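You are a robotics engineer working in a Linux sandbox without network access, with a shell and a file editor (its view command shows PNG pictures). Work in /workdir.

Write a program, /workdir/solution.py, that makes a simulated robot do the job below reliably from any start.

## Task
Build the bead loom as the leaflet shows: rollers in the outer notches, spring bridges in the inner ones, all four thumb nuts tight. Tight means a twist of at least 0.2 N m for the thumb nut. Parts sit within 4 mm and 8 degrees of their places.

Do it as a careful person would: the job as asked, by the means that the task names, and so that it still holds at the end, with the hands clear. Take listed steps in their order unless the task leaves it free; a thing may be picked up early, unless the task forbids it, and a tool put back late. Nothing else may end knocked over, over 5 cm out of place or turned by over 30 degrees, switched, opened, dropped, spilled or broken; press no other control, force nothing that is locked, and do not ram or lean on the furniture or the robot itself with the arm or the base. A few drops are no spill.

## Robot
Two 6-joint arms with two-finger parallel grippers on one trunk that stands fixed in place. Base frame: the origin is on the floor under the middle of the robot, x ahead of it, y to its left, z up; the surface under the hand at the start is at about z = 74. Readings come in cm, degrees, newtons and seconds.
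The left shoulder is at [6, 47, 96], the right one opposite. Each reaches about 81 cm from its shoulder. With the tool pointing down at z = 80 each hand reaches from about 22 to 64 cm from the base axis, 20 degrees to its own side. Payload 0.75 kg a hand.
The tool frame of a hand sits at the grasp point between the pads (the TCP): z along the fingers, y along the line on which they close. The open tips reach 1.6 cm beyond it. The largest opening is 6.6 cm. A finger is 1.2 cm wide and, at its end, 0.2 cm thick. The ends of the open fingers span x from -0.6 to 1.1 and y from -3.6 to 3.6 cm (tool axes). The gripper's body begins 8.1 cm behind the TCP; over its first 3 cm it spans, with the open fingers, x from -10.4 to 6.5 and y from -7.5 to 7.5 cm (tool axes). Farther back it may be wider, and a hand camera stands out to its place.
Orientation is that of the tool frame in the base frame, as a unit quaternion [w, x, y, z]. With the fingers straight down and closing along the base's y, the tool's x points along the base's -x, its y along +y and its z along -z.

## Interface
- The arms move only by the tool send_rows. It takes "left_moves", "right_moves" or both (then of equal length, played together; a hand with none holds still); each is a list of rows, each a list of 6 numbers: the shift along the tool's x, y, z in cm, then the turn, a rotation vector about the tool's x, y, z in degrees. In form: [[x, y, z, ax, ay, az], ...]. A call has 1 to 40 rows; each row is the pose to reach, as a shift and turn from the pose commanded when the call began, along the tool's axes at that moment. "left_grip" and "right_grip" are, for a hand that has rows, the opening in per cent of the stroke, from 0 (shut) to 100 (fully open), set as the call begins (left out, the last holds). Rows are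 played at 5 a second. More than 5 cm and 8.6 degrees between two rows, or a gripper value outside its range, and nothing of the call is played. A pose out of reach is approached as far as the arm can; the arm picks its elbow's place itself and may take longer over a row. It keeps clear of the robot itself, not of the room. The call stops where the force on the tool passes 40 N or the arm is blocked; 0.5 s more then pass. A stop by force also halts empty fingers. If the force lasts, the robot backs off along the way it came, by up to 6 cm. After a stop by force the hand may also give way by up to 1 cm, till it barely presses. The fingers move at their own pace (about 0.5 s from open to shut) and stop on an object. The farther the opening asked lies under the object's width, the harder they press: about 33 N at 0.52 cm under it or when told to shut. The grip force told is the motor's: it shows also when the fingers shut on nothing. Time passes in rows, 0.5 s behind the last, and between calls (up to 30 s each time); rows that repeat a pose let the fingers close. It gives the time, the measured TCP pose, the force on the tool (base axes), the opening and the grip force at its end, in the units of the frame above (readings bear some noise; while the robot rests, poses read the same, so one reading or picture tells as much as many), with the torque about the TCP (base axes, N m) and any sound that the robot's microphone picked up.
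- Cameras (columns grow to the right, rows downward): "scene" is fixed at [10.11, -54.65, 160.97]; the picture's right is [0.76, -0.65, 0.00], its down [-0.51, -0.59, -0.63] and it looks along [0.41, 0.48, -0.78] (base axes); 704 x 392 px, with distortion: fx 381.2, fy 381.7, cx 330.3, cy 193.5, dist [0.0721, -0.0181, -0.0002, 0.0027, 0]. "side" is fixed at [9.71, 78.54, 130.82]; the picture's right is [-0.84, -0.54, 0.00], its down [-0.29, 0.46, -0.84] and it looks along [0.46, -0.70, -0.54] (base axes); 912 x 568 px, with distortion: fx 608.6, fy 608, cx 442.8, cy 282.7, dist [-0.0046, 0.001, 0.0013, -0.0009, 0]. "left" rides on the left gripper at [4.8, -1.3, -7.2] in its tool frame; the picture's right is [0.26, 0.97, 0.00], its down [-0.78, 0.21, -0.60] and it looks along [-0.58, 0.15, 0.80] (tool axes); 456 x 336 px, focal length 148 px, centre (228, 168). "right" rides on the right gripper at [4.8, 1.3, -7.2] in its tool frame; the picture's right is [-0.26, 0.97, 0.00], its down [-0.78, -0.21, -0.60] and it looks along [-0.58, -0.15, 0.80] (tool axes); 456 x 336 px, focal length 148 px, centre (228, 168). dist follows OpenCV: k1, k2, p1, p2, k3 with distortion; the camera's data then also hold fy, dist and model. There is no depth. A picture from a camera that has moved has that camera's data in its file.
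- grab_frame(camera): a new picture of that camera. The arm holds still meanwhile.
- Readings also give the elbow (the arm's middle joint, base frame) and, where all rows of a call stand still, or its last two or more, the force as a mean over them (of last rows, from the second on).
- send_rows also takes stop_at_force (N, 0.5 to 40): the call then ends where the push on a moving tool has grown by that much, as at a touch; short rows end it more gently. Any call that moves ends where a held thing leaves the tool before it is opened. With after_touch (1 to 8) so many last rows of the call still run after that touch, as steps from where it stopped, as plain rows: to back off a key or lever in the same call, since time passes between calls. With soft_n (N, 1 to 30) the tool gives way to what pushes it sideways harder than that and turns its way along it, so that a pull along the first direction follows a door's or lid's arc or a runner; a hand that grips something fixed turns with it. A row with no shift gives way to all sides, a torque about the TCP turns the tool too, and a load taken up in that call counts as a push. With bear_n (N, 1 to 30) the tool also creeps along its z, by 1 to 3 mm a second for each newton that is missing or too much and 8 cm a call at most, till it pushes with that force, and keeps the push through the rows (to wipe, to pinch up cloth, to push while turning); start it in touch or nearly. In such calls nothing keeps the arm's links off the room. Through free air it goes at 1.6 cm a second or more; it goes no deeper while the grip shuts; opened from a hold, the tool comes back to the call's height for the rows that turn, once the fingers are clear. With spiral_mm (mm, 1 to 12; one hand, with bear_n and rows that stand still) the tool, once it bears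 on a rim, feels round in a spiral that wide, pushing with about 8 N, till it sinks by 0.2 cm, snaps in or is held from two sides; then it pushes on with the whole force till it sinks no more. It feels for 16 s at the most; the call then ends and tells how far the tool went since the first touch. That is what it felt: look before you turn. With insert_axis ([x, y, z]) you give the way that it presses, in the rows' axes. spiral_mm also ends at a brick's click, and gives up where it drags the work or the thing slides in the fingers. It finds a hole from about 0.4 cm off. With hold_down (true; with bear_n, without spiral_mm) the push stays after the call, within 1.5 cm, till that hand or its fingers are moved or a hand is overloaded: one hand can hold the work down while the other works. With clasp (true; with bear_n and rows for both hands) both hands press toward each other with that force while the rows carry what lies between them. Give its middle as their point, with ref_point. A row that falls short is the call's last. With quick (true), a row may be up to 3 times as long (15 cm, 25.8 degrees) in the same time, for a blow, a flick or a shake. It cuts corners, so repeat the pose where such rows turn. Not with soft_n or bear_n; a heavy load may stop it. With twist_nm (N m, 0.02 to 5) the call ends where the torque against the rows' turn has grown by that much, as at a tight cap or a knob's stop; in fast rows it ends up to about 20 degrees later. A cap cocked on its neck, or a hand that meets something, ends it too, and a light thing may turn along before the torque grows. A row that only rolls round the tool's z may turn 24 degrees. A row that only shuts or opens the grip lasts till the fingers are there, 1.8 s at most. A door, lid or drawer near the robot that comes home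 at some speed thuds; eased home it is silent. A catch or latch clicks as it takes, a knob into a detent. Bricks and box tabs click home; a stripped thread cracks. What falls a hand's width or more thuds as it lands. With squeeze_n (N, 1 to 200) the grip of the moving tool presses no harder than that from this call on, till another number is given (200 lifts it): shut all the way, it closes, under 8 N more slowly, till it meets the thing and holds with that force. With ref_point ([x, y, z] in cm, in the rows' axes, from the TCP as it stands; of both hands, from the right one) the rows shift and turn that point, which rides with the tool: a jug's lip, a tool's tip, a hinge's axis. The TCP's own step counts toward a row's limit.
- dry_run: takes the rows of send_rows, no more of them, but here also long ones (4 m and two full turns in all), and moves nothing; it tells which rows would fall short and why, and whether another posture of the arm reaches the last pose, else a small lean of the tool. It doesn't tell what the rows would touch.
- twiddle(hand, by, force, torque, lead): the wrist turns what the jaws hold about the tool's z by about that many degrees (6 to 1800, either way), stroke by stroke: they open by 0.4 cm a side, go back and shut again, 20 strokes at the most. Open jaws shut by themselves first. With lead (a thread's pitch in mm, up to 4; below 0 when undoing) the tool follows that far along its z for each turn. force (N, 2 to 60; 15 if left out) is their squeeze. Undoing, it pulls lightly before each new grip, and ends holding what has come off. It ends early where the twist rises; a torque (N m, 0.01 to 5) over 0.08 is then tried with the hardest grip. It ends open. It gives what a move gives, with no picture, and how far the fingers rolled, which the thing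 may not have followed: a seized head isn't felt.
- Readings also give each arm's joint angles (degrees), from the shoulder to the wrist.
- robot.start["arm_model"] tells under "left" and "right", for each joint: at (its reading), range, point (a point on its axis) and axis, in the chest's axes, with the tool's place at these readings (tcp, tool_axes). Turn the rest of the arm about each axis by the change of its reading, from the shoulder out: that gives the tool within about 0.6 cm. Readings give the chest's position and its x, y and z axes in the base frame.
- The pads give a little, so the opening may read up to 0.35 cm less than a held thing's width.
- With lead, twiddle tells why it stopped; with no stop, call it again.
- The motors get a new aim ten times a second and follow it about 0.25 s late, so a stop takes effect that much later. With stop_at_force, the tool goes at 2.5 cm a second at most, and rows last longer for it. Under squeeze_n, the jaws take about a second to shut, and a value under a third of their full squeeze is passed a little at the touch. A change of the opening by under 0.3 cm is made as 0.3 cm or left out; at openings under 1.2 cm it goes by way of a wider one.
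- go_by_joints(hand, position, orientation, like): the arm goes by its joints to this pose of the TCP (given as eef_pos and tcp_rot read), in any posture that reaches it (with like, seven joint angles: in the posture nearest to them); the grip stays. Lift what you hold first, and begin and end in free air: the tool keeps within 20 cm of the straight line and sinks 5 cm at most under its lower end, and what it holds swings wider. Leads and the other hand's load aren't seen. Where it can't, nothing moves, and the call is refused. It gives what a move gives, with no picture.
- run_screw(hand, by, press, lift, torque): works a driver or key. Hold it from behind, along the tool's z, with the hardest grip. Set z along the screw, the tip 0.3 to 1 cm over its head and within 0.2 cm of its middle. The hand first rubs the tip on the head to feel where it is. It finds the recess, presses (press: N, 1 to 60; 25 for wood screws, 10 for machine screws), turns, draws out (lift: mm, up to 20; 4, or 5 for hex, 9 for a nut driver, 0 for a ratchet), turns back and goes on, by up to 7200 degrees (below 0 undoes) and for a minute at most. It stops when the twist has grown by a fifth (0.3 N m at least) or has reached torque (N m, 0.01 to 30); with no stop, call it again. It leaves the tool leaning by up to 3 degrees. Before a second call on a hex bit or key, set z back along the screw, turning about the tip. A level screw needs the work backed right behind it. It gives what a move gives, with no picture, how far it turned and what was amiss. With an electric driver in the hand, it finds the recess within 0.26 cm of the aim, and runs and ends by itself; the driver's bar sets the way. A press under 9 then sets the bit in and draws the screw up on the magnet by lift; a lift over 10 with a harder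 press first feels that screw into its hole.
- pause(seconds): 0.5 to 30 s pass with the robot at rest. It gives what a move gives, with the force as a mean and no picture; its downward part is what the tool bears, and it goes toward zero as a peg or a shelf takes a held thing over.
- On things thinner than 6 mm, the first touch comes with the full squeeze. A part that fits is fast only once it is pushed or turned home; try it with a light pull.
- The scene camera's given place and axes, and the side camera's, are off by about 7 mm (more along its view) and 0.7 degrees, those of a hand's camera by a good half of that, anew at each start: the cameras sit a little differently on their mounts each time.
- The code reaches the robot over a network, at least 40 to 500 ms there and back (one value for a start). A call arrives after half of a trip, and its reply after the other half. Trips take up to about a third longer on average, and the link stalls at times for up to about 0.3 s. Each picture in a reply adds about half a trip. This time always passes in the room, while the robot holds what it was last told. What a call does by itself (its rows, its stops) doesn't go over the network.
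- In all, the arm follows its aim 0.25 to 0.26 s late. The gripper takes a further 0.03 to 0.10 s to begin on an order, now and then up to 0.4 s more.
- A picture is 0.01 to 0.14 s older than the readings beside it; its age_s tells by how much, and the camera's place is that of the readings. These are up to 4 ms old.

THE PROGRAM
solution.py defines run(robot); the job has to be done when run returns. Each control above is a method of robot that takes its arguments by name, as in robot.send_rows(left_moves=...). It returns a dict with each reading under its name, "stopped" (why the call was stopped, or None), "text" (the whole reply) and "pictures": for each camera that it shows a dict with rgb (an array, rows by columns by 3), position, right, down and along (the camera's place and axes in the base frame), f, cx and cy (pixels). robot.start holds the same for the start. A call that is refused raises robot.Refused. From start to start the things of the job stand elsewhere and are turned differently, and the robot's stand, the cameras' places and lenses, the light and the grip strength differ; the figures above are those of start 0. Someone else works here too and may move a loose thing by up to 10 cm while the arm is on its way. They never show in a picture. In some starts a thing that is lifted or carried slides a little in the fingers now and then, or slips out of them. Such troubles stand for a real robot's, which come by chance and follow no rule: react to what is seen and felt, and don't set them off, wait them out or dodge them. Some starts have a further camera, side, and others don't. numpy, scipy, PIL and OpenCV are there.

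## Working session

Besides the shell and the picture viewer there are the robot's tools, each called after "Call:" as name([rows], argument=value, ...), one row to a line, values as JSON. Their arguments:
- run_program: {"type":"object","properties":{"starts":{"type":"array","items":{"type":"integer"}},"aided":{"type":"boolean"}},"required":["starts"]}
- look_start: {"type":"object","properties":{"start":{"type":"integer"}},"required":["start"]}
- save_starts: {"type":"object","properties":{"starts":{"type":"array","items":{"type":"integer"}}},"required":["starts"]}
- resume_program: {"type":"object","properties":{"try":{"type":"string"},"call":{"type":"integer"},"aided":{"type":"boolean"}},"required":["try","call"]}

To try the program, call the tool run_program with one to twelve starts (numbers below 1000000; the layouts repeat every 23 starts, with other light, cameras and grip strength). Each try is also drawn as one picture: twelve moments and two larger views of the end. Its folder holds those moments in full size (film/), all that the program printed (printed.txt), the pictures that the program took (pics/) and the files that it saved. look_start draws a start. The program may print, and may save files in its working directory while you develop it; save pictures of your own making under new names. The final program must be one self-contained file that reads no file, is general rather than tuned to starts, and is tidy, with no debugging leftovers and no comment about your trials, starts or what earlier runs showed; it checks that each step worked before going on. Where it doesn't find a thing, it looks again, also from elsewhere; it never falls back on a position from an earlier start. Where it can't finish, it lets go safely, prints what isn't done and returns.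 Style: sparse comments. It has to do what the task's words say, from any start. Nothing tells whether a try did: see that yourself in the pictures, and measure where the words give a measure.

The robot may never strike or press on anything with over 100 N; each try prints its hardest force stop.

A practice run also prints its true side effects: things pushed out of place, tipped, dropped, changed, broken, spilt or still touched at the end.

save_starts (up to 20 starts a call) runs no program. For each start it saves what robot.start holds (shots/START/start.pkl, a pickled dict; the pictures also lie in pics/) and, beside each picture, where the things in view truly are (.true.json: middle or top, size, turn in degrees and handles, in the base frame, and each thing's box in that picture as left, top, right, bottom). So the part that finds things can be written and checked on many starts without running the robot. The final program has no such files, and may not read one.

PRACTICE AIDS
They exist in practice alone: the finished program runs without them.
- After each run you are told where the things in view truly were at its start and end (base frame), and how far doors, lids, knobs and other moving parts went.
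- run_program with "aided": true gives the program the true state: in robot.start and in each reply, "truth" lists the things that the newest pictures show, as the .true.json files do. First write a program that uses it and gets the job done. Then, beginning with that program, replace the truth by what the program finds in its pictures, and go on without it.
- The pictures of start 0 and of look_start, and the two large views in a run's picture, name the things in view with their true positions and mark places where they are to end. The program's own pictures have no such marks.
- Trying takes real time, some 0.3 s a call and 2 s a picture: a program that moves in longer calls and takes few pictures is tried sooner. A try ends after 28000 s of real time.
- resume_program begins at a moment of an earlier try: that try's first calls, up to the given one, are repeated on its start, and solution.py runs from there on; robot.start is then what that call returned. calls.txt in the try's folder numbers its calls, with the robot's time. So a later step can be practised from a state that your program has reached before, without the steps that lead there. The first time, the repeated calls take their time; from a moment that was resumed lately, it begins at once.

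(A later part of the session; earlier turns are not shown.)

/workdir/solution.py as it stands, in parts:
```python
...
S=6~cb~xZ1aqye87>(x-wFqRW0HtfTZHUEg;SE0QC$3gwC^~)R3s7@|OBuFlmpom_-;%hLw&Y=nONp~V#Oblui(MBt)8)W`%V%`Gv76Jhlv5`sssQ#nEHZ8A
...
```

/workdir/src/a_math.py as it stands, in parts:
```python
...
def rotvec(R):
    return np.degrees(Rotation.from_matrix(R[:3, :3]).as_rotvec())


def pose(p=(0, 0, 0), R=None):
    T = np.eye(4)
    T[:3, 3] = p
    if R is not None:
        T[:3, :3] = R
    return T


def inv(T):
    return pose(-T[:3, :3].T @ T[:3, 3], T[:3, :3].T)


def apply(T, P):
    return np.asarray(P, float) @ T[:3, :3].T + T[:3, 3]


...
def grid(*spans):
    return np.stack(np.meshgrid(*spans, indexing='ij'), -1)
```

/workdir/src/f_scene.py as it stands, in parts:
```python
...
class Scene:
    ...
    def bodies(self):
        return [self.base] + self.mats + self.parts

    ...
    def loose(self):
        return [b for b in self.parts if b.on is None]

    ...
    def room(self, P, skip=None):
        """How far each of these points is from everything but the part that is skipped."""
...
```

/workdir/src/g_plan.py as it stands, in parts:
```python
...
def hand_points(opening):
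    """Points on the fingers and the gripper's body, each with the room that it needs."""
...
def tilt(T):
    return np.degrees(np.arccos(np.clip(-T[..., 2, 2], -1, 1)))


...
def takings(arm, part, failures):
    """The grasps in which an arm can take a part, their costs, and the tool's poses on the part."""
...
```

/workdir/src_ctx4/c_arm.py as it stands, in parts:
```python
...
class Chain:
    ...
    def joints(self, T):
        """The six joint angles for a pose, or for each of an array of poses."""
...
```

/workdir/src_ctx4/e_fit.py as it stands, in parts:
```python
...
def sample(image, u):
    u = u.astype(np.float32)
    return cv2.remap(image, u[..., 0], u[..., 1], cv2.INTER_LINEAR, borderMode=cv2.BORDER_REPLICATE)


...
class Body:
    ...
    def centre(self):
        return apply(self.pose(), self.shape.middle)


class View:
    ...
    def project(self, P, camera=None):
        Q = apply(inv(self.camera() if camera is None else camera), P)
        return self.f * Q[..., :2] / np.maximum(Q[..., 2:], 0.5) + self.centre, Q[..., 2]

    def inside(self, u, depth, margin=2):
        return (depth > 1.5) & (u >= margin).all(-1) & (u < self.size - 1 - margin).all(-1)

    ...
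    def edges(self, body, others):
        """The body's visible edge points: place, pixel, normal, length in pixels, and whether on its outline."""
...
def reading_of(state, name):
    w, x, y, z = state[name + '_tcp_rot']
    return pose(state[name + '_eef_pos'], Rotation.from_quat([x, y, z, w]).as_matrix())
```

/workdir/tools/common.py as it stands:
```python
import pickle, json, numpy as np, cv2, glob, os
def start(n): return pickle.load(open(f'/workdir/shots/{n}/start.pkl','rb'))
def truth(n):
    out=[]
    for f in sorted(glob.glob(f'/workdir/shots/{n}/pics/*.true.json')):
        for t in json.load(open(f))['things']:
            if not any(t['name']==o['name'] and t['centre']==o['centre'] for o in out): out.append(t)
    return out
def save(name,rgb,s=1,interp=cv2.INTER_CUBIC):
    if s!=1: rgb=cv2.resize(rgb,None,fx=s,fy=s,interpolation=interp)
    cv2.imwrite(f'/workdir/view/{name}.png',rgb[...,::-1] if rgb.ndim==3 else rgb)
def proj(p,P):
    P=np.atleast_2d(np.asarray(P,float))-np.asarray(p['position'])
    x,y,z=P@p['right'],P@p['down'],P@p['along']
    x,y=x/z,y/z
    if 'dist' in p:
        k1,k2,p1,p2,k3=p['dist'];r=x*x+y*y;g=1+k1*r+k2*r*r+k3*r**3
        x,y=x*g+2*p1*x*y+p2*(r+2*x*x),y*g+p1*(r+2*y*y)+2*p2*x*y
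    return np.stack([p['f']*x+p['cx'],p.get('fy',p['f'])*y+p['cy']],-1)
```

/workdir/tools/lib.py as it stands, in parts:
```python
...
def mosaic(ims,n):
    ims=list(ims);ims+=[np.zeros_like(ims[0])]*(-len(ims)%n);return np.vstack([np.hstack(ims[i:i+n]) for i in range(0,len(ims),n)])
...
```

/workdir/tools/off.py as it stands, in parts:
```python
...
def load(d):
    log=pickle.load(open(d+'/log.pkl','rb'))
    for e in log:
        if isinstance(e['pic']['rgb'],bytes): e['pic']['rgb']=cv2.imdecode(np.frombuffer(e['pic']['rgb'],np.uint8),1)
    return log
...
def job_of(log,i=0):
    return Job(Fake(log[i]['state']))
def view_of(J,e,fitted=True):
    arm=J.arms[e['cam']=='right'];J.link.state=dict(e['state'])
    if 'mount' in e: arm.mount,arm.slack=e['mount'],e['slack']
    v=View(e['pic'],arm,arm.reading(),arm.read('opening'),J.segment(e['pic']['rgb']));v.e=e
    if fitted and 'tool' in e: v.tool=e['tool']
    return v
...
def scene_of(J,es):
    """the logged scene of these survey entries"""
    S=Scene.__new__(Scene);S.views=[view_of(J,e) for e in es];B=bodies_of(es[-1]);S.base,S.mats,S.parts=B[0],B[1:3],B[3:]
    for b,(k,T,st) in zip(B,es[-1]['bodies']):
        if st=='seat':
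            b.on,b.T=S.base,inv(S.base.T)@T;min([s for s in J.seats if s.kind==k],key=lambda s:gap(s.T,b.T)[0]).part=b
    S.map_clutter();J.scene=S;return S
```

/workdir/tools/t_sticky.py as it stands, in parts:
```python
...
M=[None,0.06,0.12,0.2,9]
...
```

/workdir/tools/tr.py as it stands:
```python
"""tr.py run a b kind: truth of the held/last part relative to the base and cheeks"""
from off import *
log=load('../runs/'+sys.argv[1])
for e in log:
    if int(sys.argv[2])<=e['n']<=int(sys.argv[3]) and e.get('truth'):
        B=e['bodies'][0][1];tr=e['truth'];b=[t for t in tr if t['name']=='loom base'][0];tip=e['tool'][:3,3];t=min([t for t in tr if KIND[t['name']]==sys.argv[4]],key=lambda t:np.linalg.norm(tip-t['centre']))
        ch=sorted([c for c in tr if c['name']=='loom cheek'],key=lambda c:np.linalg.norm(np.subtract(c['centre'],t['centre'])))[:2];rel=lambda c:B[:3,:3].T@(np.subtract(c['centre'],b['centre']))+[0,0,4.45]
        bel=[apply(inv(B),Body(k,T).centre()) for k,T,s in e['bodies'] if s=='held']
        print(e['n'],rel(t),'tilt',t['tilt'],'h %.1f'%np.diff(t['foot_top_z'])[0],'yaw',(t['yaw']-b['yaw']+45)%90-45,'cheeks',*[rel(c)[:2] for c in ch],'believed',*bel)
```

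```bash
cd /workdir && grep -v checkpoint runs/015_start6/dev.txt | awk -F'[][ ]' '$2>=176 && $2<=312' | cut -c1-220; cat tools/sv4.py | head -20
```

```text
[176 399s]   closed at 5.06 for 4.97
[178 401s]   held [ 0.1  -0.1   0.09  6.76  0.37  1.05] support [110. 155.] open 5.06
[178 401s] set_down [42.75 39.5  77.5 ] [-1.  0.  0.] tilt 51
[180 410s]   held [-0.03  0.02  0.1   0.38  0.07  0.55] support [56. 78.] open 5.06
[187 426s] inspect cheek [45.58 39.54 77.45] up [-1.   -0.   -0.01] moved [0.28 2.39] fix [ 0.04 -0.06 -0.12  0.34  0.06  0.18]
[187 426s] take left cheek tilt 42 cost 18.0 w 1.8 q [-13. -23.  48.   5. 106.  -7.]
[193 435s]   held [-0.03  0.03  0.1  -0.39 -0.39  0.41] support [73. 83.] open 1.66
[195 443s]     misfit [-0.39 -0.1   8.83  0.06  0.59 -0.21] F [-2.0, 2.8, 0.2]
[200 450s]     misfit [ 0.05  0.02  7.07 -0.08 -0.18  0.04] F [0.1, -0.4, 1.4]
[202 455s]     misfit [0.01 0.04 0.11 0.31 0.1  0.32] F [-0.9, -1.1, 1.8]
[204 456s]   held [-0.25 -0.03 -0.08  1.05  0.94  0.01] support [48. 68.] open 1.66
[204 456s]     misfit [ 0.12 -0.    0.25 -0.47  0.72 -0.63] F [-2.9, 2.6, 1.8]
[206 458s]   held [ 0.07 -0.   -0.13  0.07  0.26 -0.23] support [56. 71.] open 1.66
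[206 458s]     misfit [-0.07 -0.03  0.38 -0.6   1.49 -0.52] F [5.7, -6.9, -4.7]
[208 461s]     misfit [-0.04  0.06  0.33  0.24 -0.15  0.19] F [-2.4, 4.4, 4.3]
[209 463s]     misfit [ 0.03  0.09  0.29  0.23 -0.3   0.18] F [-7.2, 10.3, 6.4]
[211 466s]   held [-0.05 -0.    0.38  0.71  0.22  0.17] support [50. 71.] open 1.7
[211 466s]     misfit [ 0.24  0.07  0.21  0.03  0.06 -0.77] F [-1.4, 0.8, -0.6]
[213 468s]   held [ 0.24 -0.02 -0.11  0.25  0.38 -0.16] support [45. 59.] open 1.66
[216 473s]     misfit [ 0.05  0.05  0.55 -0.09 -0.08 -0.02] F [-5.4, 6.5, 3.7]
[217 475s]     misfit [ 0.13  0.07  0.46  0.05 -0.18 -0.14] F [-5.3, 8.5, 5.2]
[219 478s]   held [ 0.08 -0.03 -0.1   0.54  0.25  0.11] support [40. 57.] open 1.7
[219 478s]     misfit [-0.13  0.04  0.47  0.19  0.36 -0.26] F [0.8, -2.1, 0.7]
[221 480s]   held [ 0.01  0.03 -0.   -1.55 -0.31  0.34] support [43. 53.] open 1.7
[226 487s]     misfit [-0.05 -0.01 -0.01  0.06 -0.03  0.01] F [-2.2, 3.9, 2.9]
[228 488s]   held [-0.25 -0.    0.26  0.88  1.58 -0.04] support [47. 65.] open 1.66
[228 488s]     misfit [ 0.4   0.04  0.03 -0.45  1.61 -1.19] F [-5.6, 7.5, 3.6]
[232 493s]    seen cheek [-0.    0.   -0.03 -0.49  0.36  0.01] [139. 189.]
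[232 493s] SEATED cheek [10.   4.8] truth (array([ 0.05,  0.06, -0.05]), 0.0, 0)
[237 507s] inspect cheek [ 67.56 -42.    75.3 ] up [-0.24  0.87 -0.43] moved [0.61 3.73] fix [-0.24 -0.08 -0.19 -0.32  0.51  0.18]
[237 507s] TROUBLE the cheek does not look as it should
[278 582s] survey 16 base [ 37.15  -5.68 -76.83] stretch 54.6 front 29.0 [[37.7, -6.0, -77.0]] [ 0.3  0.5 -0.1 -0.3  1.8  2.4] [-0.6  0.2 -0.3  3.6  1.2  0.9]
[280 595s] inspect cheek [ 63.1  -41.01  77.5 ] up [0.   0.03 1.  ] moved [0.07 1.4 ] fix [-0.31 -0.01 -0.16  0.04 -0.53 -0.08]
[280 595s] take right cheek tilt 10 cost 0.0 w 1.8 q [ 10. -21.  37. -11.  75. -76.]
[287 604s]   held [ 0.02 -0.01 -0.06 -0.85 -0.31  0.04] support [176. 241.] open 1.73
[290 615s]     misfit [ 1.1  -0.76  9.59  0.67  0.09  0.21] F [-1.2, -1.6, 1.1]
[297 627s]     misfit [ 2.47 -3.18  5.55 -0.69 -0.88 -1.06] F [6.2, 8.1, -1.2]
[299 635s]     misfit [-1.33 -0.73  3.71  2.45  3.28  1.32] F [-0.6, 5.2, 18.1]
[300 640s]     misfit [-1.88 -1.13  2.66  2.57  3.12  2.74] F [0.5, 6.9, 10.0]
[302 643s]    base True [0.71 2.62] support 154 197
[302 643s]   held [ 0.02 -0.08  0.    3.15  1.92  1.1 ] support [171. 239.] open 1.73
[302 643s]     misfit [-2.04 -2.1   2.35 -2.03  3.52  4.28] F [-5.4, -3.9, 0.6]
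[309 658s]     misfit [-1.98 -0.18  1.01  0.03  0.74  1.36] F [-6.2, 5.4, 12.4]
[310 661s]     misfit [-1.42 -0.    0.47 -0.42  0.29  0.15] F [-8.2, 1.9, 18.4]
[312 664s]    base True [0.33 2.15] support 82 227
[312 664s]   held [-0.06  0.04 -0.07 -0.42 -1.78  1.15] support [177. 253.] open 1.76
[312 664s]     misfit [-1.69 -0.64  0.23 -0.6  -0.81  0.  ] F [-11.3, -4.2, 12.3]
"""sv4.py run n1,n2.. [scale] : overlay of logged bodies"""
from off import *
log=load('../runs/'+sys.argv[1]);J=job_of(log);ims=[];s=int(sys.argv[3]) if len(sys.argv)>3 else 2
crop=[int(a) for a in sys.argv[4].split(',')] if len(sys.argv)>4 else [0,0,456,336]
for n in map(int,sys.argv[2].split(',')):
    e=min(log,key=lambda e:abs(e['n']-n));v=view_of(J,e);cut=lambda im:im[crop[1]*s:crop[3]*s,crop[0]*s:crop[2]*s]
    mode=os.environ.get('M','o')
    if 'r' in mode: ims.append(cut(overlay(v,[],s,.7)))
    if 'o' in mode: ims.append(cut(overlay(v,bodies_of(e) if e.get('bodies') else [],s,.7)))
    if 'n' in mode: ims.append(cut(cv2.resize(show_label(e['pic']['rgb'],v.prob.argmax(0)),None,fx=s,fy=s,interpolation=0)))
save('a',mosaic(ims,int(os.environ.get('C',2))))
```

```bash
cd /workdir/tools && cat > st.py <<'E'
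"""st.py run a b: joint readings at the logged pictures"""
from off import *
log=pickle.load(open('../runs/'+sys.argv[1]+'/log.pkl','rb'));J=job_of(log)
for e in log:
    if int(sys.argv[2])<=e['n']<=int(sys.argv[3]):
        c=e['cam'];s=e['state'];a=J.arms[c=='right'];print(e['n'],c,s['clock'],s[c+'_eef_pos'],'q',s[c+'_joint angles'],'mine',a.joints(reading_of(s,c)).round(),'F',s[c+'_wrist_force'])
E
python3 st.py 015_start6 286 304; python3 st.py 015_start2 188 207; sed -n 286,300p ../runs/015_start6/calls.txt | tr '\n' ';'; python3 -c "
from common import *
m=start(0)['arm_model']['right'];print(m['range'])"
```

```text
287 right 604.2 [63.68, -40.52, 81.91] q [11.1, 57.4, 0.0, 43.8, -14.1, 79.4, -78.2] mine [ 11. -21.  32. -14.  79. -78.] F [1.7, -0.1, -3.7]
290 right 615.3 [39.79, 3.36, 89.31] q [54.6, 55.3, 0.0, 32.9, 4.6, 84.3, 129.1] mine [ 55. -23.  22.   5.  84. 129.] F [-1.2, -1.6, 1.1]
292 right 618.3 [40.28, 4.56, 87.86] q [54.8, 63.5, 0.0, 19.7, 4.9, 89.2, 131.0] mine [ 55. -15.   8.   5.  89. 131.] F [-4.0, -6.4, -0.7]
302 right 642.9 [38.61, 5.31, 82.09] q [56.3, 59.4, 0.0, 39.0, 5.9, 72.7, 126.7] mine [ 56. -19.  28.   6.  73. 127.] F [-5.4, -3.9, 0.6]
304 right 646.6 [39.82, 5.58, 82.11] q [56.5, 62.9, 0.0, 32.0, 2.6, 75.9, 131.9] mine [ 56. -16.  20.   3.  76. 132.] F [-4.6, 0.4, 3.0]
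192 left 441.2 [72.12, 34.51, 81.05] q [16.4, 67.6, 0.0, 29.0, -22.1, 62.9, 43.6] mine [-16. -11.  18.  22.  63. -44.] F [4.4, -1.0, -2.9]
194 left 449.0 [43.25, 13.71, 89.11] q [32.8, 23.1, 0.0, 96.3, 32.5, 46.6, -75.2] mine [-33. -56.  85. -33.  47.  75.] F [-1.1, 0.2, -0.4]
196 left 452.0 [43.44, 13.21, 87.79] q [32.7, 25.7, 0.0, 94.9, 33.9, 47.0, -76.4] mine [-33. -53.  84. -34.  47.  76.] F [-4.9, 1.4, 0.0]
205 left 471.7 [43.55, 12.75, 80.04] q [32.9, 35.0, 0.0, 96.5, 42.0, 38.5, -87.0] mine [-33. -44.  85. -42.  39.  87.] F [2.2, -2.0, -3.1]
207 left 473.8 [43.43, 12.82, 79.99] q [33.0, 34.7, 0.0, 97.2, 42.3, 37.8, -87.7] mine [-33. -44.  86. -42.  38.  88.] F [5.1, -5.6, -3.6]
286 604.2 s send_rows;287 604.5 s grab_frame;288 613.7 s send_rows;289 615.3 s send_rows;290 615.6 s grab_frame;291 618.3 s send_rows;292 618.6 s grab_frame;293 619.9 s send_rows;294 620.9 s send_rows;295 621.9 s send_rows;296 623.1 s send_rows;297 627.1 s send_rows;298 629.8 s send_rows;299 635.1 s send_rows;300 640.1 s send_rows;[[-175.0, 175.0], [-104.0, 70.0], [0.0, 0.0], [2.0, 178.0], [-175.0, 175.0], [-105.0, 126.0], [-175.0, 175.0]]
```

```bash
cd /workdir/tools && python3 tr.py 015_start2 192 212 cheek; python3 - <<'E'
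from off import *
log=pickle.load(open('../runs/015_start2/log.pkl','rb'))
for e in log:
    if 190<e['n']<212: print(e['n'],[(t['centre'],t['yaw'],t['tilt']) for t in e['truth'] if t['name']=='loom base'],e['bodies'][0][1][:3,3],rotvec(e['bodies'][0][1])[2].round(1))
E
python3 sv4.py 015_start2 196,205 2 60,40,420,320
```

```text
192 [-33.01  36.02   5.65] tilt 0 h 5.6 yaw 19.0 cheeks [-33.01  36.02] [-9.91 -4.89] believed [-32.6   36.85   5.38]
194 [-10.65   4.38  13.55] tilt 2 h 5.6 yaw 1.0 cheeks [-10.65   4.38] [-9.88 -4.95] believed [-10.53   4.55  13.53]
196 [-10.14   4.47  12.25] tilt 0 h 5.5 yaw 0.0 cheeks [-10.14   4.47] [-9.89 -4.94] believed [-10.02   4.66  12.21]
205 [-10.17   4.51   6.45] tilt 0 h 5.6 yaw -1.0 cheeks [-10.17   4.51] [-9.76 -5.11] believed [-9.61  4.97  4.35]
207 [-10.27   4.41   6.35] tilt 1 h 5.5 yaw -1.0 cheeks [-10.27   4.41] [-9.76 -5.11] believed [-9.72  4.83  4.41]
211 [-42.25   5.57   7.15] tilt 1 h 5.6 yaw 27.0 cheeks [-42.25   5.57] [-9.86 -5.21] believed [-42.64   6.31   5.55]
192 [([39.4, 0.5, 78.4], -87.0, 0)] [39.22  0.24 74.  ] -87.6
194 [([39.4, 0.5, 78.4], -87.0, 0)] [39.33  0.11 74.  ] -87.9
196 [([39.4, 0.5, 78.4], -87.0, 0)] [39.44  0.16 74.  ] -87.9
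205 [([39.4, 0.9, 78.4], -86.0, 0)] [39.13  0.15 74.  ] -88.3
207 [([39.4, 0.9, 78.4], -86.0, 0)] [39.13  0.15 74.  ] -88.3
211 [([39.4, 0.9, 78.4], -86.0, 0)] [39.13  0.15 74.  ] -88.3
```

View /workdir/view/a.png

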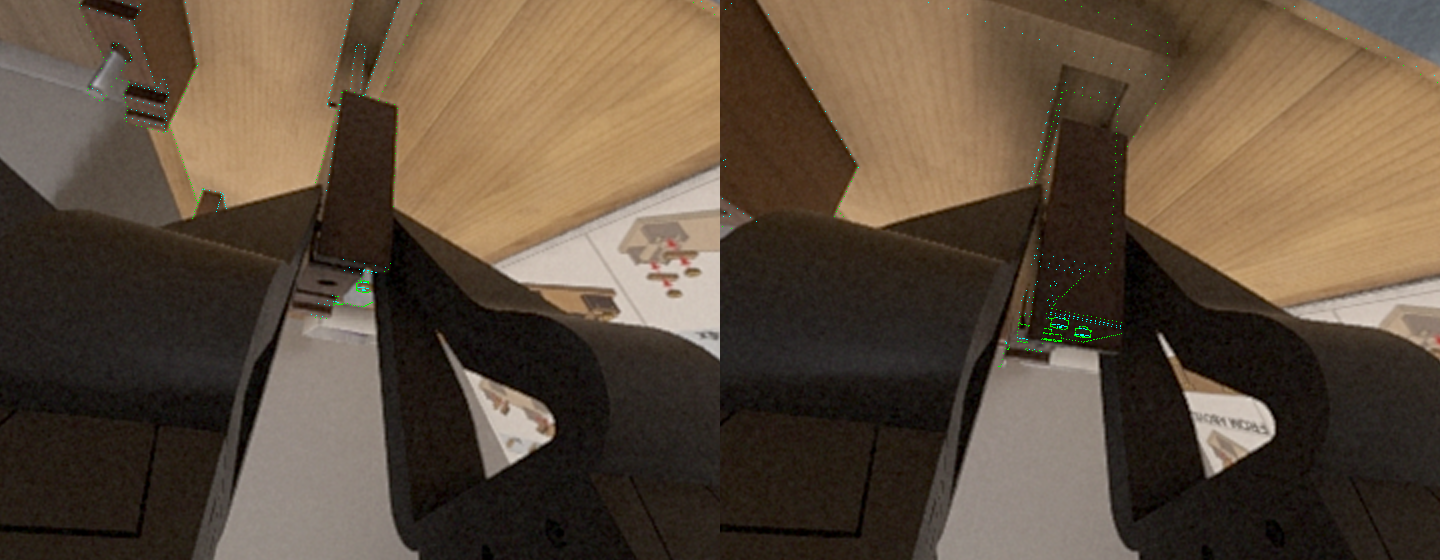

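```bash
cd /workdir && grep -v "checkpoint" runs/015_start22/dev.txt | grep -v "misfit\|held" | cut -c1-210 | sed -n 3,200p | grep -v "inspect\|survey\|seen cheek" | head -70
```

```text
[98 272s] take right cheek tilt 1 cost 0.0 w 1.8 q [ 13. -34.  60.  -1.  63. -77.]
[120 308s] SEATED cheek [-10.   -4.8] truth (array([-0.  , -0.  , -0.05]), 0.0, 0)
[123 314s] take right cheek tilt 1 cost 0.0 w 1.8 q [  1. -32.  58.  -1.  65. -52.]
[148 353s] SEATED cheek [-10.    4.8] truth (array([-0.1 , -0.1 , -0.05]), 0.0, 0)
[153 367s] take left cheek tilt 51 cost 6.0 w 1.8 q [-10. -27.  62. -60.  62. 115.]
[163 385s]    base True [0.38 0.35] support 76 185
[171 403s]    base True [1.69 7.48] support 66 201
[176 414s]    base True [0.54 1.29] support 96 247
[178 416s]    base True [0.3  0.81] support 91 226
[186 431s]    base True [0.55 0.55] support 97 242
[198 449s]    base True [0.46 0.02] support 103 237
[208 464s]    base True [0.18 0.34] support 97 237
[212 468s] SEATED cheek [10.  -4.8] truth (array([-0.09, -0.08, -0.05]), -1.0, 0)
[215 477s] take left cheek tilt 50 cost 6.0 w 1.8 q [-34. -20.  51.  63.  48. -99.]
[222 486s] set_down [ 44.5 -10.   74. ] [0. 0. 1.] tilt 50
[233 514s] take right cheek tilt 2 cost 0.0 w 1.8 q [ 45. -29.  53.  -2.  65. -43.]
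[241 524s]    base True [0.9  2.31] support 85 142
[242 526s] TROUBLE the cheek has slipped out
[285 620s] take right cheek tilt 40 cost 5.0 w 4.97 q [  29.  -29.   69.   54.   47. -104.]
[294 633s] set_down [ 48.75 -14.5   77.5 ] [-1.  0.  0.] tilt 50
[297 644s]    base True [0.69 0.28] support 161 245
[304 659s] take right cheek tilt 40 cost 0.0 w 1.8 q [ 49. -40.  89. -67.  31. 105.]
[310 667s] HANDOVER [42.  6. 91.] q [ 46. -36.  61.  73.  39.  86.] [-28. -57.  94. -79.  51. -64.] gap 0.3
[324 700s] set_down [ 34.   -11.5   75.95] [0. 0. 1.] tilt 25
[334 728s] take right cheek tilt 40 cost 6.0 w 1.8 q [ 67. -32.  61. -31.  88. -45.]
[357 770s] SEATED cheek [10.   4.8] truth (array([-0.05, -0.05, -0.05]), 0.0, 0)
[361 780s] take left roller tilt 0 cost 0.0 w 2.2 q [-29. -43.  84.  -0.  49. -29.]
[390 821s]    seen roller [ 0.02 -0.09 -0.02  0.62  0.    0.43] [ 62. 119.]
[390 821s] SEATED roller [-11.9   0. ] truth (array([-0.05, -0.06, -0.01]), -1.0, 15)
[394 830s] take right roller tilt 8 cost 0.0 w 2.2 q [-14. -54. 108.  12.  40.  51.]
[417 862s]    seen roller [-0.02  0.04  0.01 -0.31 -0.    0.  ] [ 94. 123.]
[417 862s] SEATED roller [11.9  0. ] truth (array([-0.06, -0.03,  0.09]), 0.0, 7)
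[420 869s] take right bridge tilt 1 cost 0.0 w 1.2 q [ 19. -55. 107.  -2.  38. -70.]
[438 897s]    seen bridge [ 0.02  0.03 -0.02  0.81  0.23  0.01] [162. 208.]
[438 897s] SEATED bridge [8.1 0. ] truth (array([-0.07,  0.  ,  0.04]), 0.0, 0)
[442 909s] take left bridge tilt 20 cost 5.0 w 2.9 q [-23. -44.  92.  16.  25. 143.]
[450 919s]    base True [0.1  0.74] support 11 43
[450 919s] HANDOVER [42. -6. 91.] q [-41. -39.  64. -74.  44.  -2.] [ 39. -56.  78.  31.  51.   5.] gap 0.9
[487 983s]    seen bridge [-0.01 -0.02 -0.03  0.76  0.05 -0.48] [159. 200.]
[487 983s] SEATED bridge [-8.1  0. ] truth (array([-0.03,  0.01,  0.04]), -1.0, 0)
[490 991s] take right bar tilt 0 cost 0.0 w 1.8 q [ 17. -47.  93.  -0.  43. -73.]
[511 1028s]    seen bar [ 0.02  0.01  0.01  0.39  0.22 -0.63] [80. 99.]
[511 1028s] SEATED bar [-10.   -4.8] truth (array([-0.05,  0.06, -0.02]), -1.0, 0)
[515 1039s] take left bar tilt 11 cost 0.0 w 1.8 q [-35. -33.  65. -12.  55.  69.]
[575 1131s]    seen bar [ 0.01 -0.    0.02  0.79 -0.84  0.13] [ 78. 108.]
[575 1131s] SEATED bar [-10.    4.8] truth (array([ 0.06, -0.05, -0.02]), 0.0, 0)
[579 1142s] take right bar tilt 0 cost 0.0 w 1.8 q [ 11. -40.  80.  -0.  50.  83.]
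[600 1184s]    seen bar [0.04 0.05 0.01 0.01 0.18 0.03] [ 67. 100.]
[600 1184s] SEATED bar [10.  -4.8] truth (array([-0.06, -0.05, -0.02]), 0.0, 0)
[604 1196s] take left bar tilt 20 cost 0.0 w 1.8 q [ -31.  -29.   59.  -22.   52. -108.]
[611 1205s] set_down [ 35.5  -11.5   75.95] [0. 0. 1.] tilt 19
[622 1232s] take right bar tilt 0 cost 0.0 w 1.8 q [ 52. -40.  76.   0.  54. -46.]
[638 1273s]   > send_rows {'bear_n': 6, 'spiral_mm': 4} | the right tool went since the first touch: [-0.26, 0.37, -0.01]
[648 1297s]   > send_rows {'bear_n': 6, 'spiral_mm': 4} | the right tool went since the first touch: [-0.06, 0.91, -0.01]
[658 1320s]   > send_rows {'bear_n': 6, 'spiral_mm': 4} | the right tool went since the first touch: [0.15, -0.89, 0.0]
[715 1404s]    seen bar [-0.02 -0.01  0.01 -0.01  0.21 -1.42] [35. 74.]
[715 1404s] SEATED bar [10.   4.8] truth (array([0.  , 0.1 , 0.48]), -15.0, 6)
[718 1413s] take left nut tilt 0 cost 0.0 w 2.54 q [-57. -42.  86.  -0.  47.   3.]
[737 1439s]    seen nut [-0.02  0.04  0.03  0.25 -0.23 -0.  ] [32. 56.]
[737 1439s] SEATED nut [-10.   -4.8] truth (array([ 0.1, -0. ,  0. ]), 3.0, 0)
[787 1549s]   > send_rows {'twist_nm': 0.15} | stopped in row 18 (right hand): the torque grew by the amount asked; the commanded pose is now the measured one
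[802 1570s]    seen nut [ 0.07 -0.01  0.01  0.45  0.27  0.  ] [35. 53.]
[802 1570s] NUT [-10.   -4.8] True [0.06, 0.04, 0.03, 0.07, 0.06, 0.05, 0.15, 0.13, 0.2, 0.34, 0.34, 0.39] base moved [-0.62 -0.07  2.12] truth (array([ 0.02, -0.15,  0.03]), -7.0, 0)
[806 1585s] take left nut tilt 1 cost 0.0 w 2.54 q [-43. -37.  72.   0.  54.   2.]
[845 1644s]    seen nut [-0.02 -0.04  0.79 -0.07 -0.14  0.  ] [24. 50.]
[845 1644s] UNSEATED nut [-10.    4.8] truth (array([ 0.13, -0.18,  0.1 ]), -18.0, 19)
[849 1658s] take right nut tilt 33 cost 18.0 w 2.54 q [  43.  -20.   42.   34.   76. -156.]
[858 1680s]   closed at 3.9 for 2.54
[858 1680s] TROUBLE the fingers did not close on the nut
[903 1776s] take right nut tilt 20 cost 0.0 w 2.54 q [  7. -42.  86. -26.  51. -66.]
```

View /workdir/runs/015_start12/film/011.png

```text
The path /workdir/runs/015_start12/film/011.png does not exist. Please provide a valid path.
```

```bash
cd /workdir/tools && ls ../runs/015_start12/film | head -3; python3 - <<'E'
from common import *
import glob
ims=[]
for s in (12,10,22,6):
    f=sorted(glob.glob('/workdir/runs/015_start%d/film/*'%s));f=[x for x in f if x.endswith(('png','jpg'))];im=cv2.imread(f[min(len(f)-1,11 if s!=6 else 3)]);ims.append(cv2.resize(im,(704,392)))
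cv2.imwrite('/workdir/view/a.png',np.vstack([np.hstack(ims[:2]),np.hstack(ims[2:])]))
E
```

```text
00_0s.png
01_27s.png
02_69s.png
```

View /workdir/view/a.png

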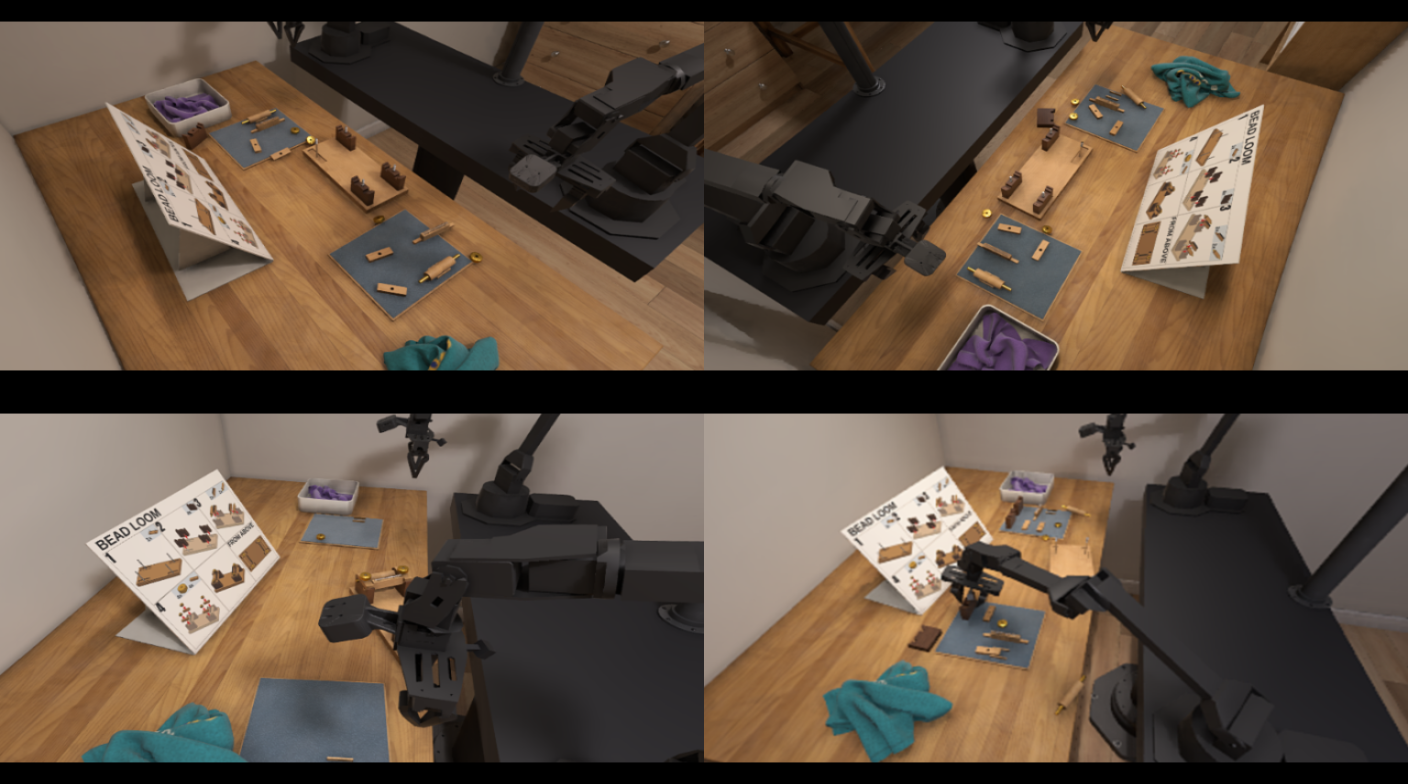

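```bash
cd /workdir/tools && cat > t_crowd.py <<'E'
from off import *
log=load('../runs/'+sys.argv[1]);J=job_of(log);k=int(sys.argv[2]);es=[e for e in log if e.get('survey')][18*k:18*k+18];S=scene_of(J,es)
b=min(S.loose(),key=lambda b:np.linalg.norm(b.centre()[:2]-eval(sys.argv[3])));print(b.kind,b.centre(),rotvec(b.T))
for a in J.arms:
    o,c,h=takings(a,b,[]);R=[]
    for g,cc in zip(o,c):
        P,need=hand_points(g.opening);T=b.T@g.T;P=apply(T,P);P3=np.vstack([P,P+1.5*Z,P+4*Z]);sp=S.room(P3,b)-np.tile(need,3);i=sp.argmin();R.append((sp[i],cc,tilt(T),apply(inv(T),P3[i]),P3[i],a.joints(T).round()))
    R.sort(key=lambda r:-r[0]);print(a.name,len(R));[print(*r) for r in R[:4]]
F=S.field;H=(F<0).sum(2).astype(float);im=cv2.applyColorMap((H/32*255).astype(np.uint8),cv2.COLORMAP_JET);im=cv2.resize(im,None,fx=6,fy=6,interpolation=0)
for p in S.bodies():
    for q in apply(p.pose(),p.shape.edges[:,:3]): cv2.circle(im,(int((q[1]+76+.5)*6),int((q[0]-14+.5)*6)),0,(255,255,255))
cv2.imwrite('/workdir/view/a.png',im[::-1,::-1])
E
python3 t_crowd.py 015_start12 2 "[64,-39]"
```

```text
cheek [ 65.   -38.77  76.5 ] [-0.12  0.55 25.57]
left 0
right 290
-0.7627100339328181 44.66493343264908 30.5151461212229 [-8.8  3.  -8.1] [ 53.68 -42.85  83.22] [  15.  -32.   66.  -34.   37. -162.]
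-0.7669274433254223 51.13663116332481 30.5151461212229 [-8.8  3.  -8.1] [ 53.69 -42.85  84.12] [  15.  -33.   66.  -34.   38. -163.]
-0.8782049438839767 51.54284311028064 30.5151461212229 [-10.4   3.   -8.1] [ 53.94 -42.73  81.87] [  15.  -28.   60.  -33.   40. -164.]
-0.8816337371761368 51.99571766389964 30.5151461212229 [-10.4   3.   -8.1] [ 53.95 -42.73  82.87] [  15.  -29.   60.  -32.   41. -165.]
```

View /workdir/view/a.png

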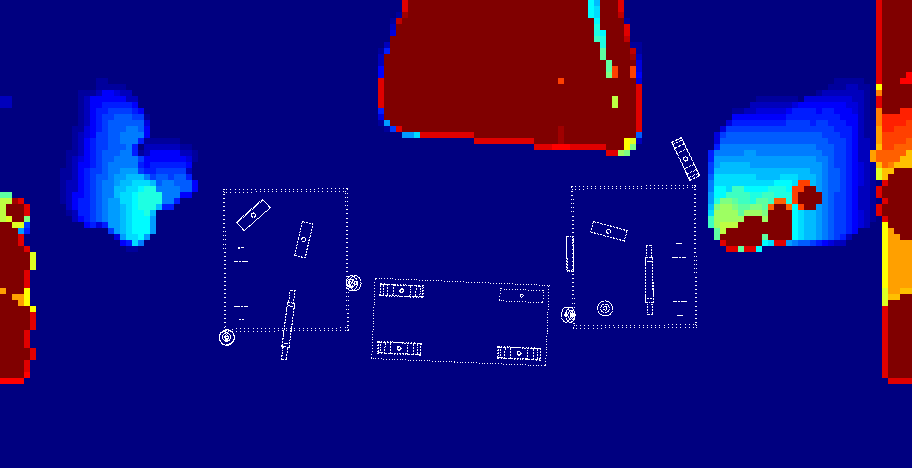

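```bash
cd /workdir/tools && cat > t_basket.py <<'E'
from off import *
ims=[]
for run,side in (('015_start12',-1),('015_start22',-1),('015_start10',-1),('015_start6',-1),('015_start2',-1),('015_start10',1),('015_start6',1)):
    log=load('../runs/'+run);J=job_of(log);es=[e for e in log if e.get('survey')][18:36];vs=[view_of(J,e) for e in es if (e['cam']=='right')==(side<0)][:4];out=[];imgs=[];masks=[]
    hs=np.arange(0,16,.5)
    for h in hs:
        G=grid(np.arange(30,80,.25),side*np.arange(35,85,.25),[74+h])[:,:,0];A=[];M=[]
        for v in vs:
            u,d=v.project(G);A.append(cv2.GaussianBlur(sample(v.rgb,u).mean(2),(0,0),1));M.append(v.inside(u,d)&(sample(v.clear,u)>.9)&(cv2.dilate(sample(v.prob[0],u),np.ones((5,5)))>.5))
        B=lambda x:cv2.blur(x,(11,11));n=0;s=0
        for i,j in itertools.combinations(range(len(vs)),2):
            a,b=A[i]-B(A[i]),A[j]-B(A[j]);c=B(a*b)/np.sqrt((B(a*a)+6)*(B(b*b)+6));m=M[i]&M[j];s=s+c*m;n=n+m
        out.append(s/(n+.3))
    out=np.array(out);H=hs[out.argmax(0)];ok=out.max(0)>.7;print(run,side,np.percentile(H[ok],[50,75,90,95,98]))
    im=cv2.applyColorMap((H*16).astype(np.uint8),cv2.COLORMAP_JET)*ok[...,None].astype(np.uint8);ims.append(im[::-1,:,::-1])
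save('a',mosaic([np.ascontiguousarray(i) for i in ims],4),1.5)
E
python3 t_basket.py
```

```text
015_start12 -1 [6. 6. 6. 6. 6.]
015_start22 -1 [ 5.5  6.   7.  11.  13.5]
015_start10 -1 [5.5 6.  6.  6.  6. ]
015_start6 -1 [5.5 6.  6.  7.6 8. ]
015_start2 -1 [6.  6.  6.  6.  6.5]
015_start10 1 [ 6.5  7.  12.5 13.  13.5]
015_start6 1 [ 6.5  7.  12.5 13.  13.5]
```

View /workdir/view/a.png

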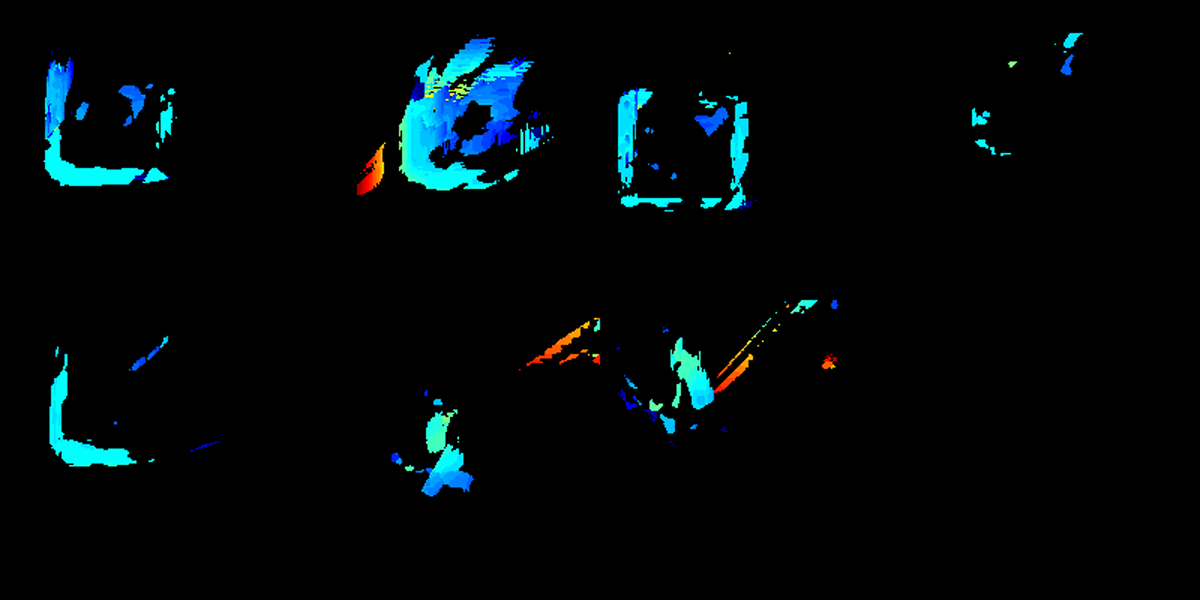

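```bash
cd /workdir && grep -v checkpoint runs/015_start22/dev.txt | awk -F'[][ ]' '$2>=622 && $2<=715' | cut -c1-150 | awk 'NR<34 || NR%3==0'; cd tools; python3 tr.py 015_start22 625 716 bar | cut -c1-140 | awk 'NR<7||NR%3==0'
```

```text
[622 1232s] inspect bar [35.64 -9.91 76.5 ] up [-0. -0.  1.] moved [1.61 7.09] fix [ 0.07  0.14  0.05  0.03 -0.07  0.01]
[622 1232s] take right bar tilt 0 cost 0.0 w 1.8 q [ 52. -40.  76.   0.  54. -46.]
[630 1242s]   held [ 0.08 -0.01  0.12  1.03  0.   -1.04] support [46. 87.] open 1.68
[632 1247s]   held [0. 0. 0. 0. 0. 0.] support [38. 95.] open 1.68
[632 1247s]     misfit [-0.29 -0.09  4.33  0.46  0.79 -0.19] F [1.2, 1.6, 1.5]
[634 1250s]   held [0. 0. 0. 0. 0. 0.] support [33. 86.] open 1.68
[636 1254s]     misfit [ 0.    0.07  2.2  -0.02 -0.03 -0.1 ] F [1.1, -0.4, 8.7]
[637 1256s]     misfit [-0.04  0.14  2.18  0.14  0.13 -0.09] F [-2.1, -1.4, 17.5]
[638 1273s]   > send_rows {'bear_n': 6, 'spiral_mm': 4} | the right tool went since the first touch: [-0.26, 0.37, -0.01]
[639 1273s]   held [0. 0. 0. 0. 0. 0.] support [44. 90.] open 1.68
[639 1273s]     misfit [-0.41 -0.1   2.23  0.17 -0.45 -0.39] F [-2.9, -3.3, 7.1]
[641 1275s]   held [0. 0. 0. 0. 0. 0.] support [38. 89.] open 1.68
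[646 1282s]     misfit [ 0.    0.04  2.21 -0.03 -0.08 -0.3 ] F [-0.7, -0.6, 13.8]
[647 1284s]     misfit [-0.04  0.1   2.19  0.22  0.16 -0.22] F [-3.5, -2.6, 17.9]
[648 1297s]   > send_rows {'bear_n': 6, 'spiral_mm': 4} | the right tool went since the first touch: [-0.06, 0.91, -0.01]
[649 1297s]   held [0. 0. 0. 0. 0. 0.] support [41. 89.] open 1.68
[649 1297s]     misfit [-0.95  0.05  2.21 -0.44 -0.24  0.52] F [-5.8, -2.5, 7.4]
[651 1300s]   held [0. 0. 0. 0. 0. 0.] support [38. 87.] open 1.68
[656 1307s]     misfit [-0.08 -0.04  2.22  0.37  0.02  0.01] F [-1.9, -0.9, 4.6]
[657 1309s]     misfit [-0.14  0.04  2.22  0.54  0.18 -0.07] F [-2.1, -2.1, 15.4]
[658 1320s]   > send_rows {'bear_n': 6, 'spiral_mm': 4} | the right tool went since the first touch: [0.15, -0.89, 0.0]
[659 1320s]   held [0. 0. 0. 0. 0. 0.] support [39. 91.] open 1.68
[659 1320s]     misfit [ 0.76  0.16  2.21  0.62  0.28 -0.51] F [6.2, 2.9, 8.2]
[661 1322s]   held [ 0.58 -0.01  0.31  0.24 10.97  1.42] support [51. 92.] open 1.68
[664 1328s]     misfit [ 0.12  0.2   1.86  0.13  0.08 -0.59] F [0.3, -1.2, 6.1]
[666 1331s]     misfit [-0.06  0.35  1.68  0.44  0.7  -6.63] F [-4.2, -3.7, 17.0]
[667 1334s]     misfit [-0.12  0.43  1.54  0.76  0.69 -6.65] F [-2.7, -4.3, 20.2]
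[669 1336s]   held [ 0.52 -0.03 -0.4  -0.04 -1.77  0.92] support [52. 83.] open 1.68
[669 1336s]     misfit [ 0.47  0.42  1.96  0.88  2.26 -6.97] F [4.1, 2.7, 3.9]
[676 1346s]     misfit [-0.18  0.16  1.62  0.22  0.48 -5.93] F [-1.2, -2.4, 15.5]
[677 1348s]     misfit [-0.31 -0.    1.08 -0.19  0.43 -5.71] F [-1.3, -2.7, 14.4]
[679 1351s]     misfit [-0.36  0.11  1.04  0.13  0.88  2.56] F [-7.2, -6.2, 23.1]
[680 1354s]     misfit [-0.35  0.15  1.    0.2   0.96  2.4 ] F [-8.5, -7.1, 34.8]
[684 1359s]   held [  0.13  -0.     0.41  -0.06 -10.27  -0.76] support [56. 89.] open 1.68
[692 1371s]     misfit [-0.17  0.1   0.78  0.51  0.56  2.57] F [-0.1, 1.1, 11.2]
[702 1386s]     misfit [-0.15  0.06  0.81  0.23  0.12  2.86] F [-0.6, 0.7, 7.4]
[709 1396s]   held [-0.41  0.02  0.05  0.13  2.5  -0.19] support [38. 87.] open 1.68
[711 1399s]     misfit [-0.5   0.13  0.24  0.33  0.55  0.85] F [5.2, 6.7, 0.1]
630 [-1.23  2.63  5.35] tilt 0 h 1.1 yaw 6.0 cheeks [-9.98  4.75] [9.92 4.75] believed [-2.41  2.5   5.14]
632 [10.95  4.66 11.55] tilt 1 h 1.2 yaw 0.0 cheeks [9.95 4.69] [ 9.95 -4.82] believed [ 9.71  4.71 11.35]
634 [11.25  4.88 10.15] tilt 1 h 1.2 yaw 0.0 cheeks [9.94 4.72] [ 9.97 -4.79] believed [10.01  4.86  9.84]
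639 [10.84  4.69  9.55] tilt 1 h 1.2 yaw -1.0 cheeks [9.94 4.72] [ 9.97 -4.79] believed [9.59 4.7  9.25]
641 [10.84  4.59  9.55] tilt 1 h 1.2 yaw -1.0 cheeks [9.94 4.72] [ 9.97 -4.79] believed [9.65 4.58 9.27]
649 [10.25  4.8   9.55] tilt 1 h 1.2 yaw 0.0 cheeks [9.94 4.71] [ 9.96 -4.79] believed [9.05 4.85 9.23]
661 [11.63  4.05  9.55] tilt 2 h 1.2 yaw -1.0 cheeks [9.95 4.7 ] [ 9.96 -4.8 ] believed [10.95  4.07  8.91]
682 [9.95 4.8  9.05] tilt 13 h 2.3 yaw 4.0 cheeks [9.94 4.71] [ 9.96 -4.8 ] believed [9.61 4.93 8.1 ]
694 [9.8  4.8  9.35] tilt 24 h 3.4 yaw 5.0 cheeks [9.9 4.9] [10.   -4.71] believed [9.85 4.73 7.93]
709 [9.68 4.85 9.35] tilt 40 h 4.6 yaw 3.0 cheeks [9.98 4.85] [10.03 -4.76] believed [9.5  4.9  7.35]
```

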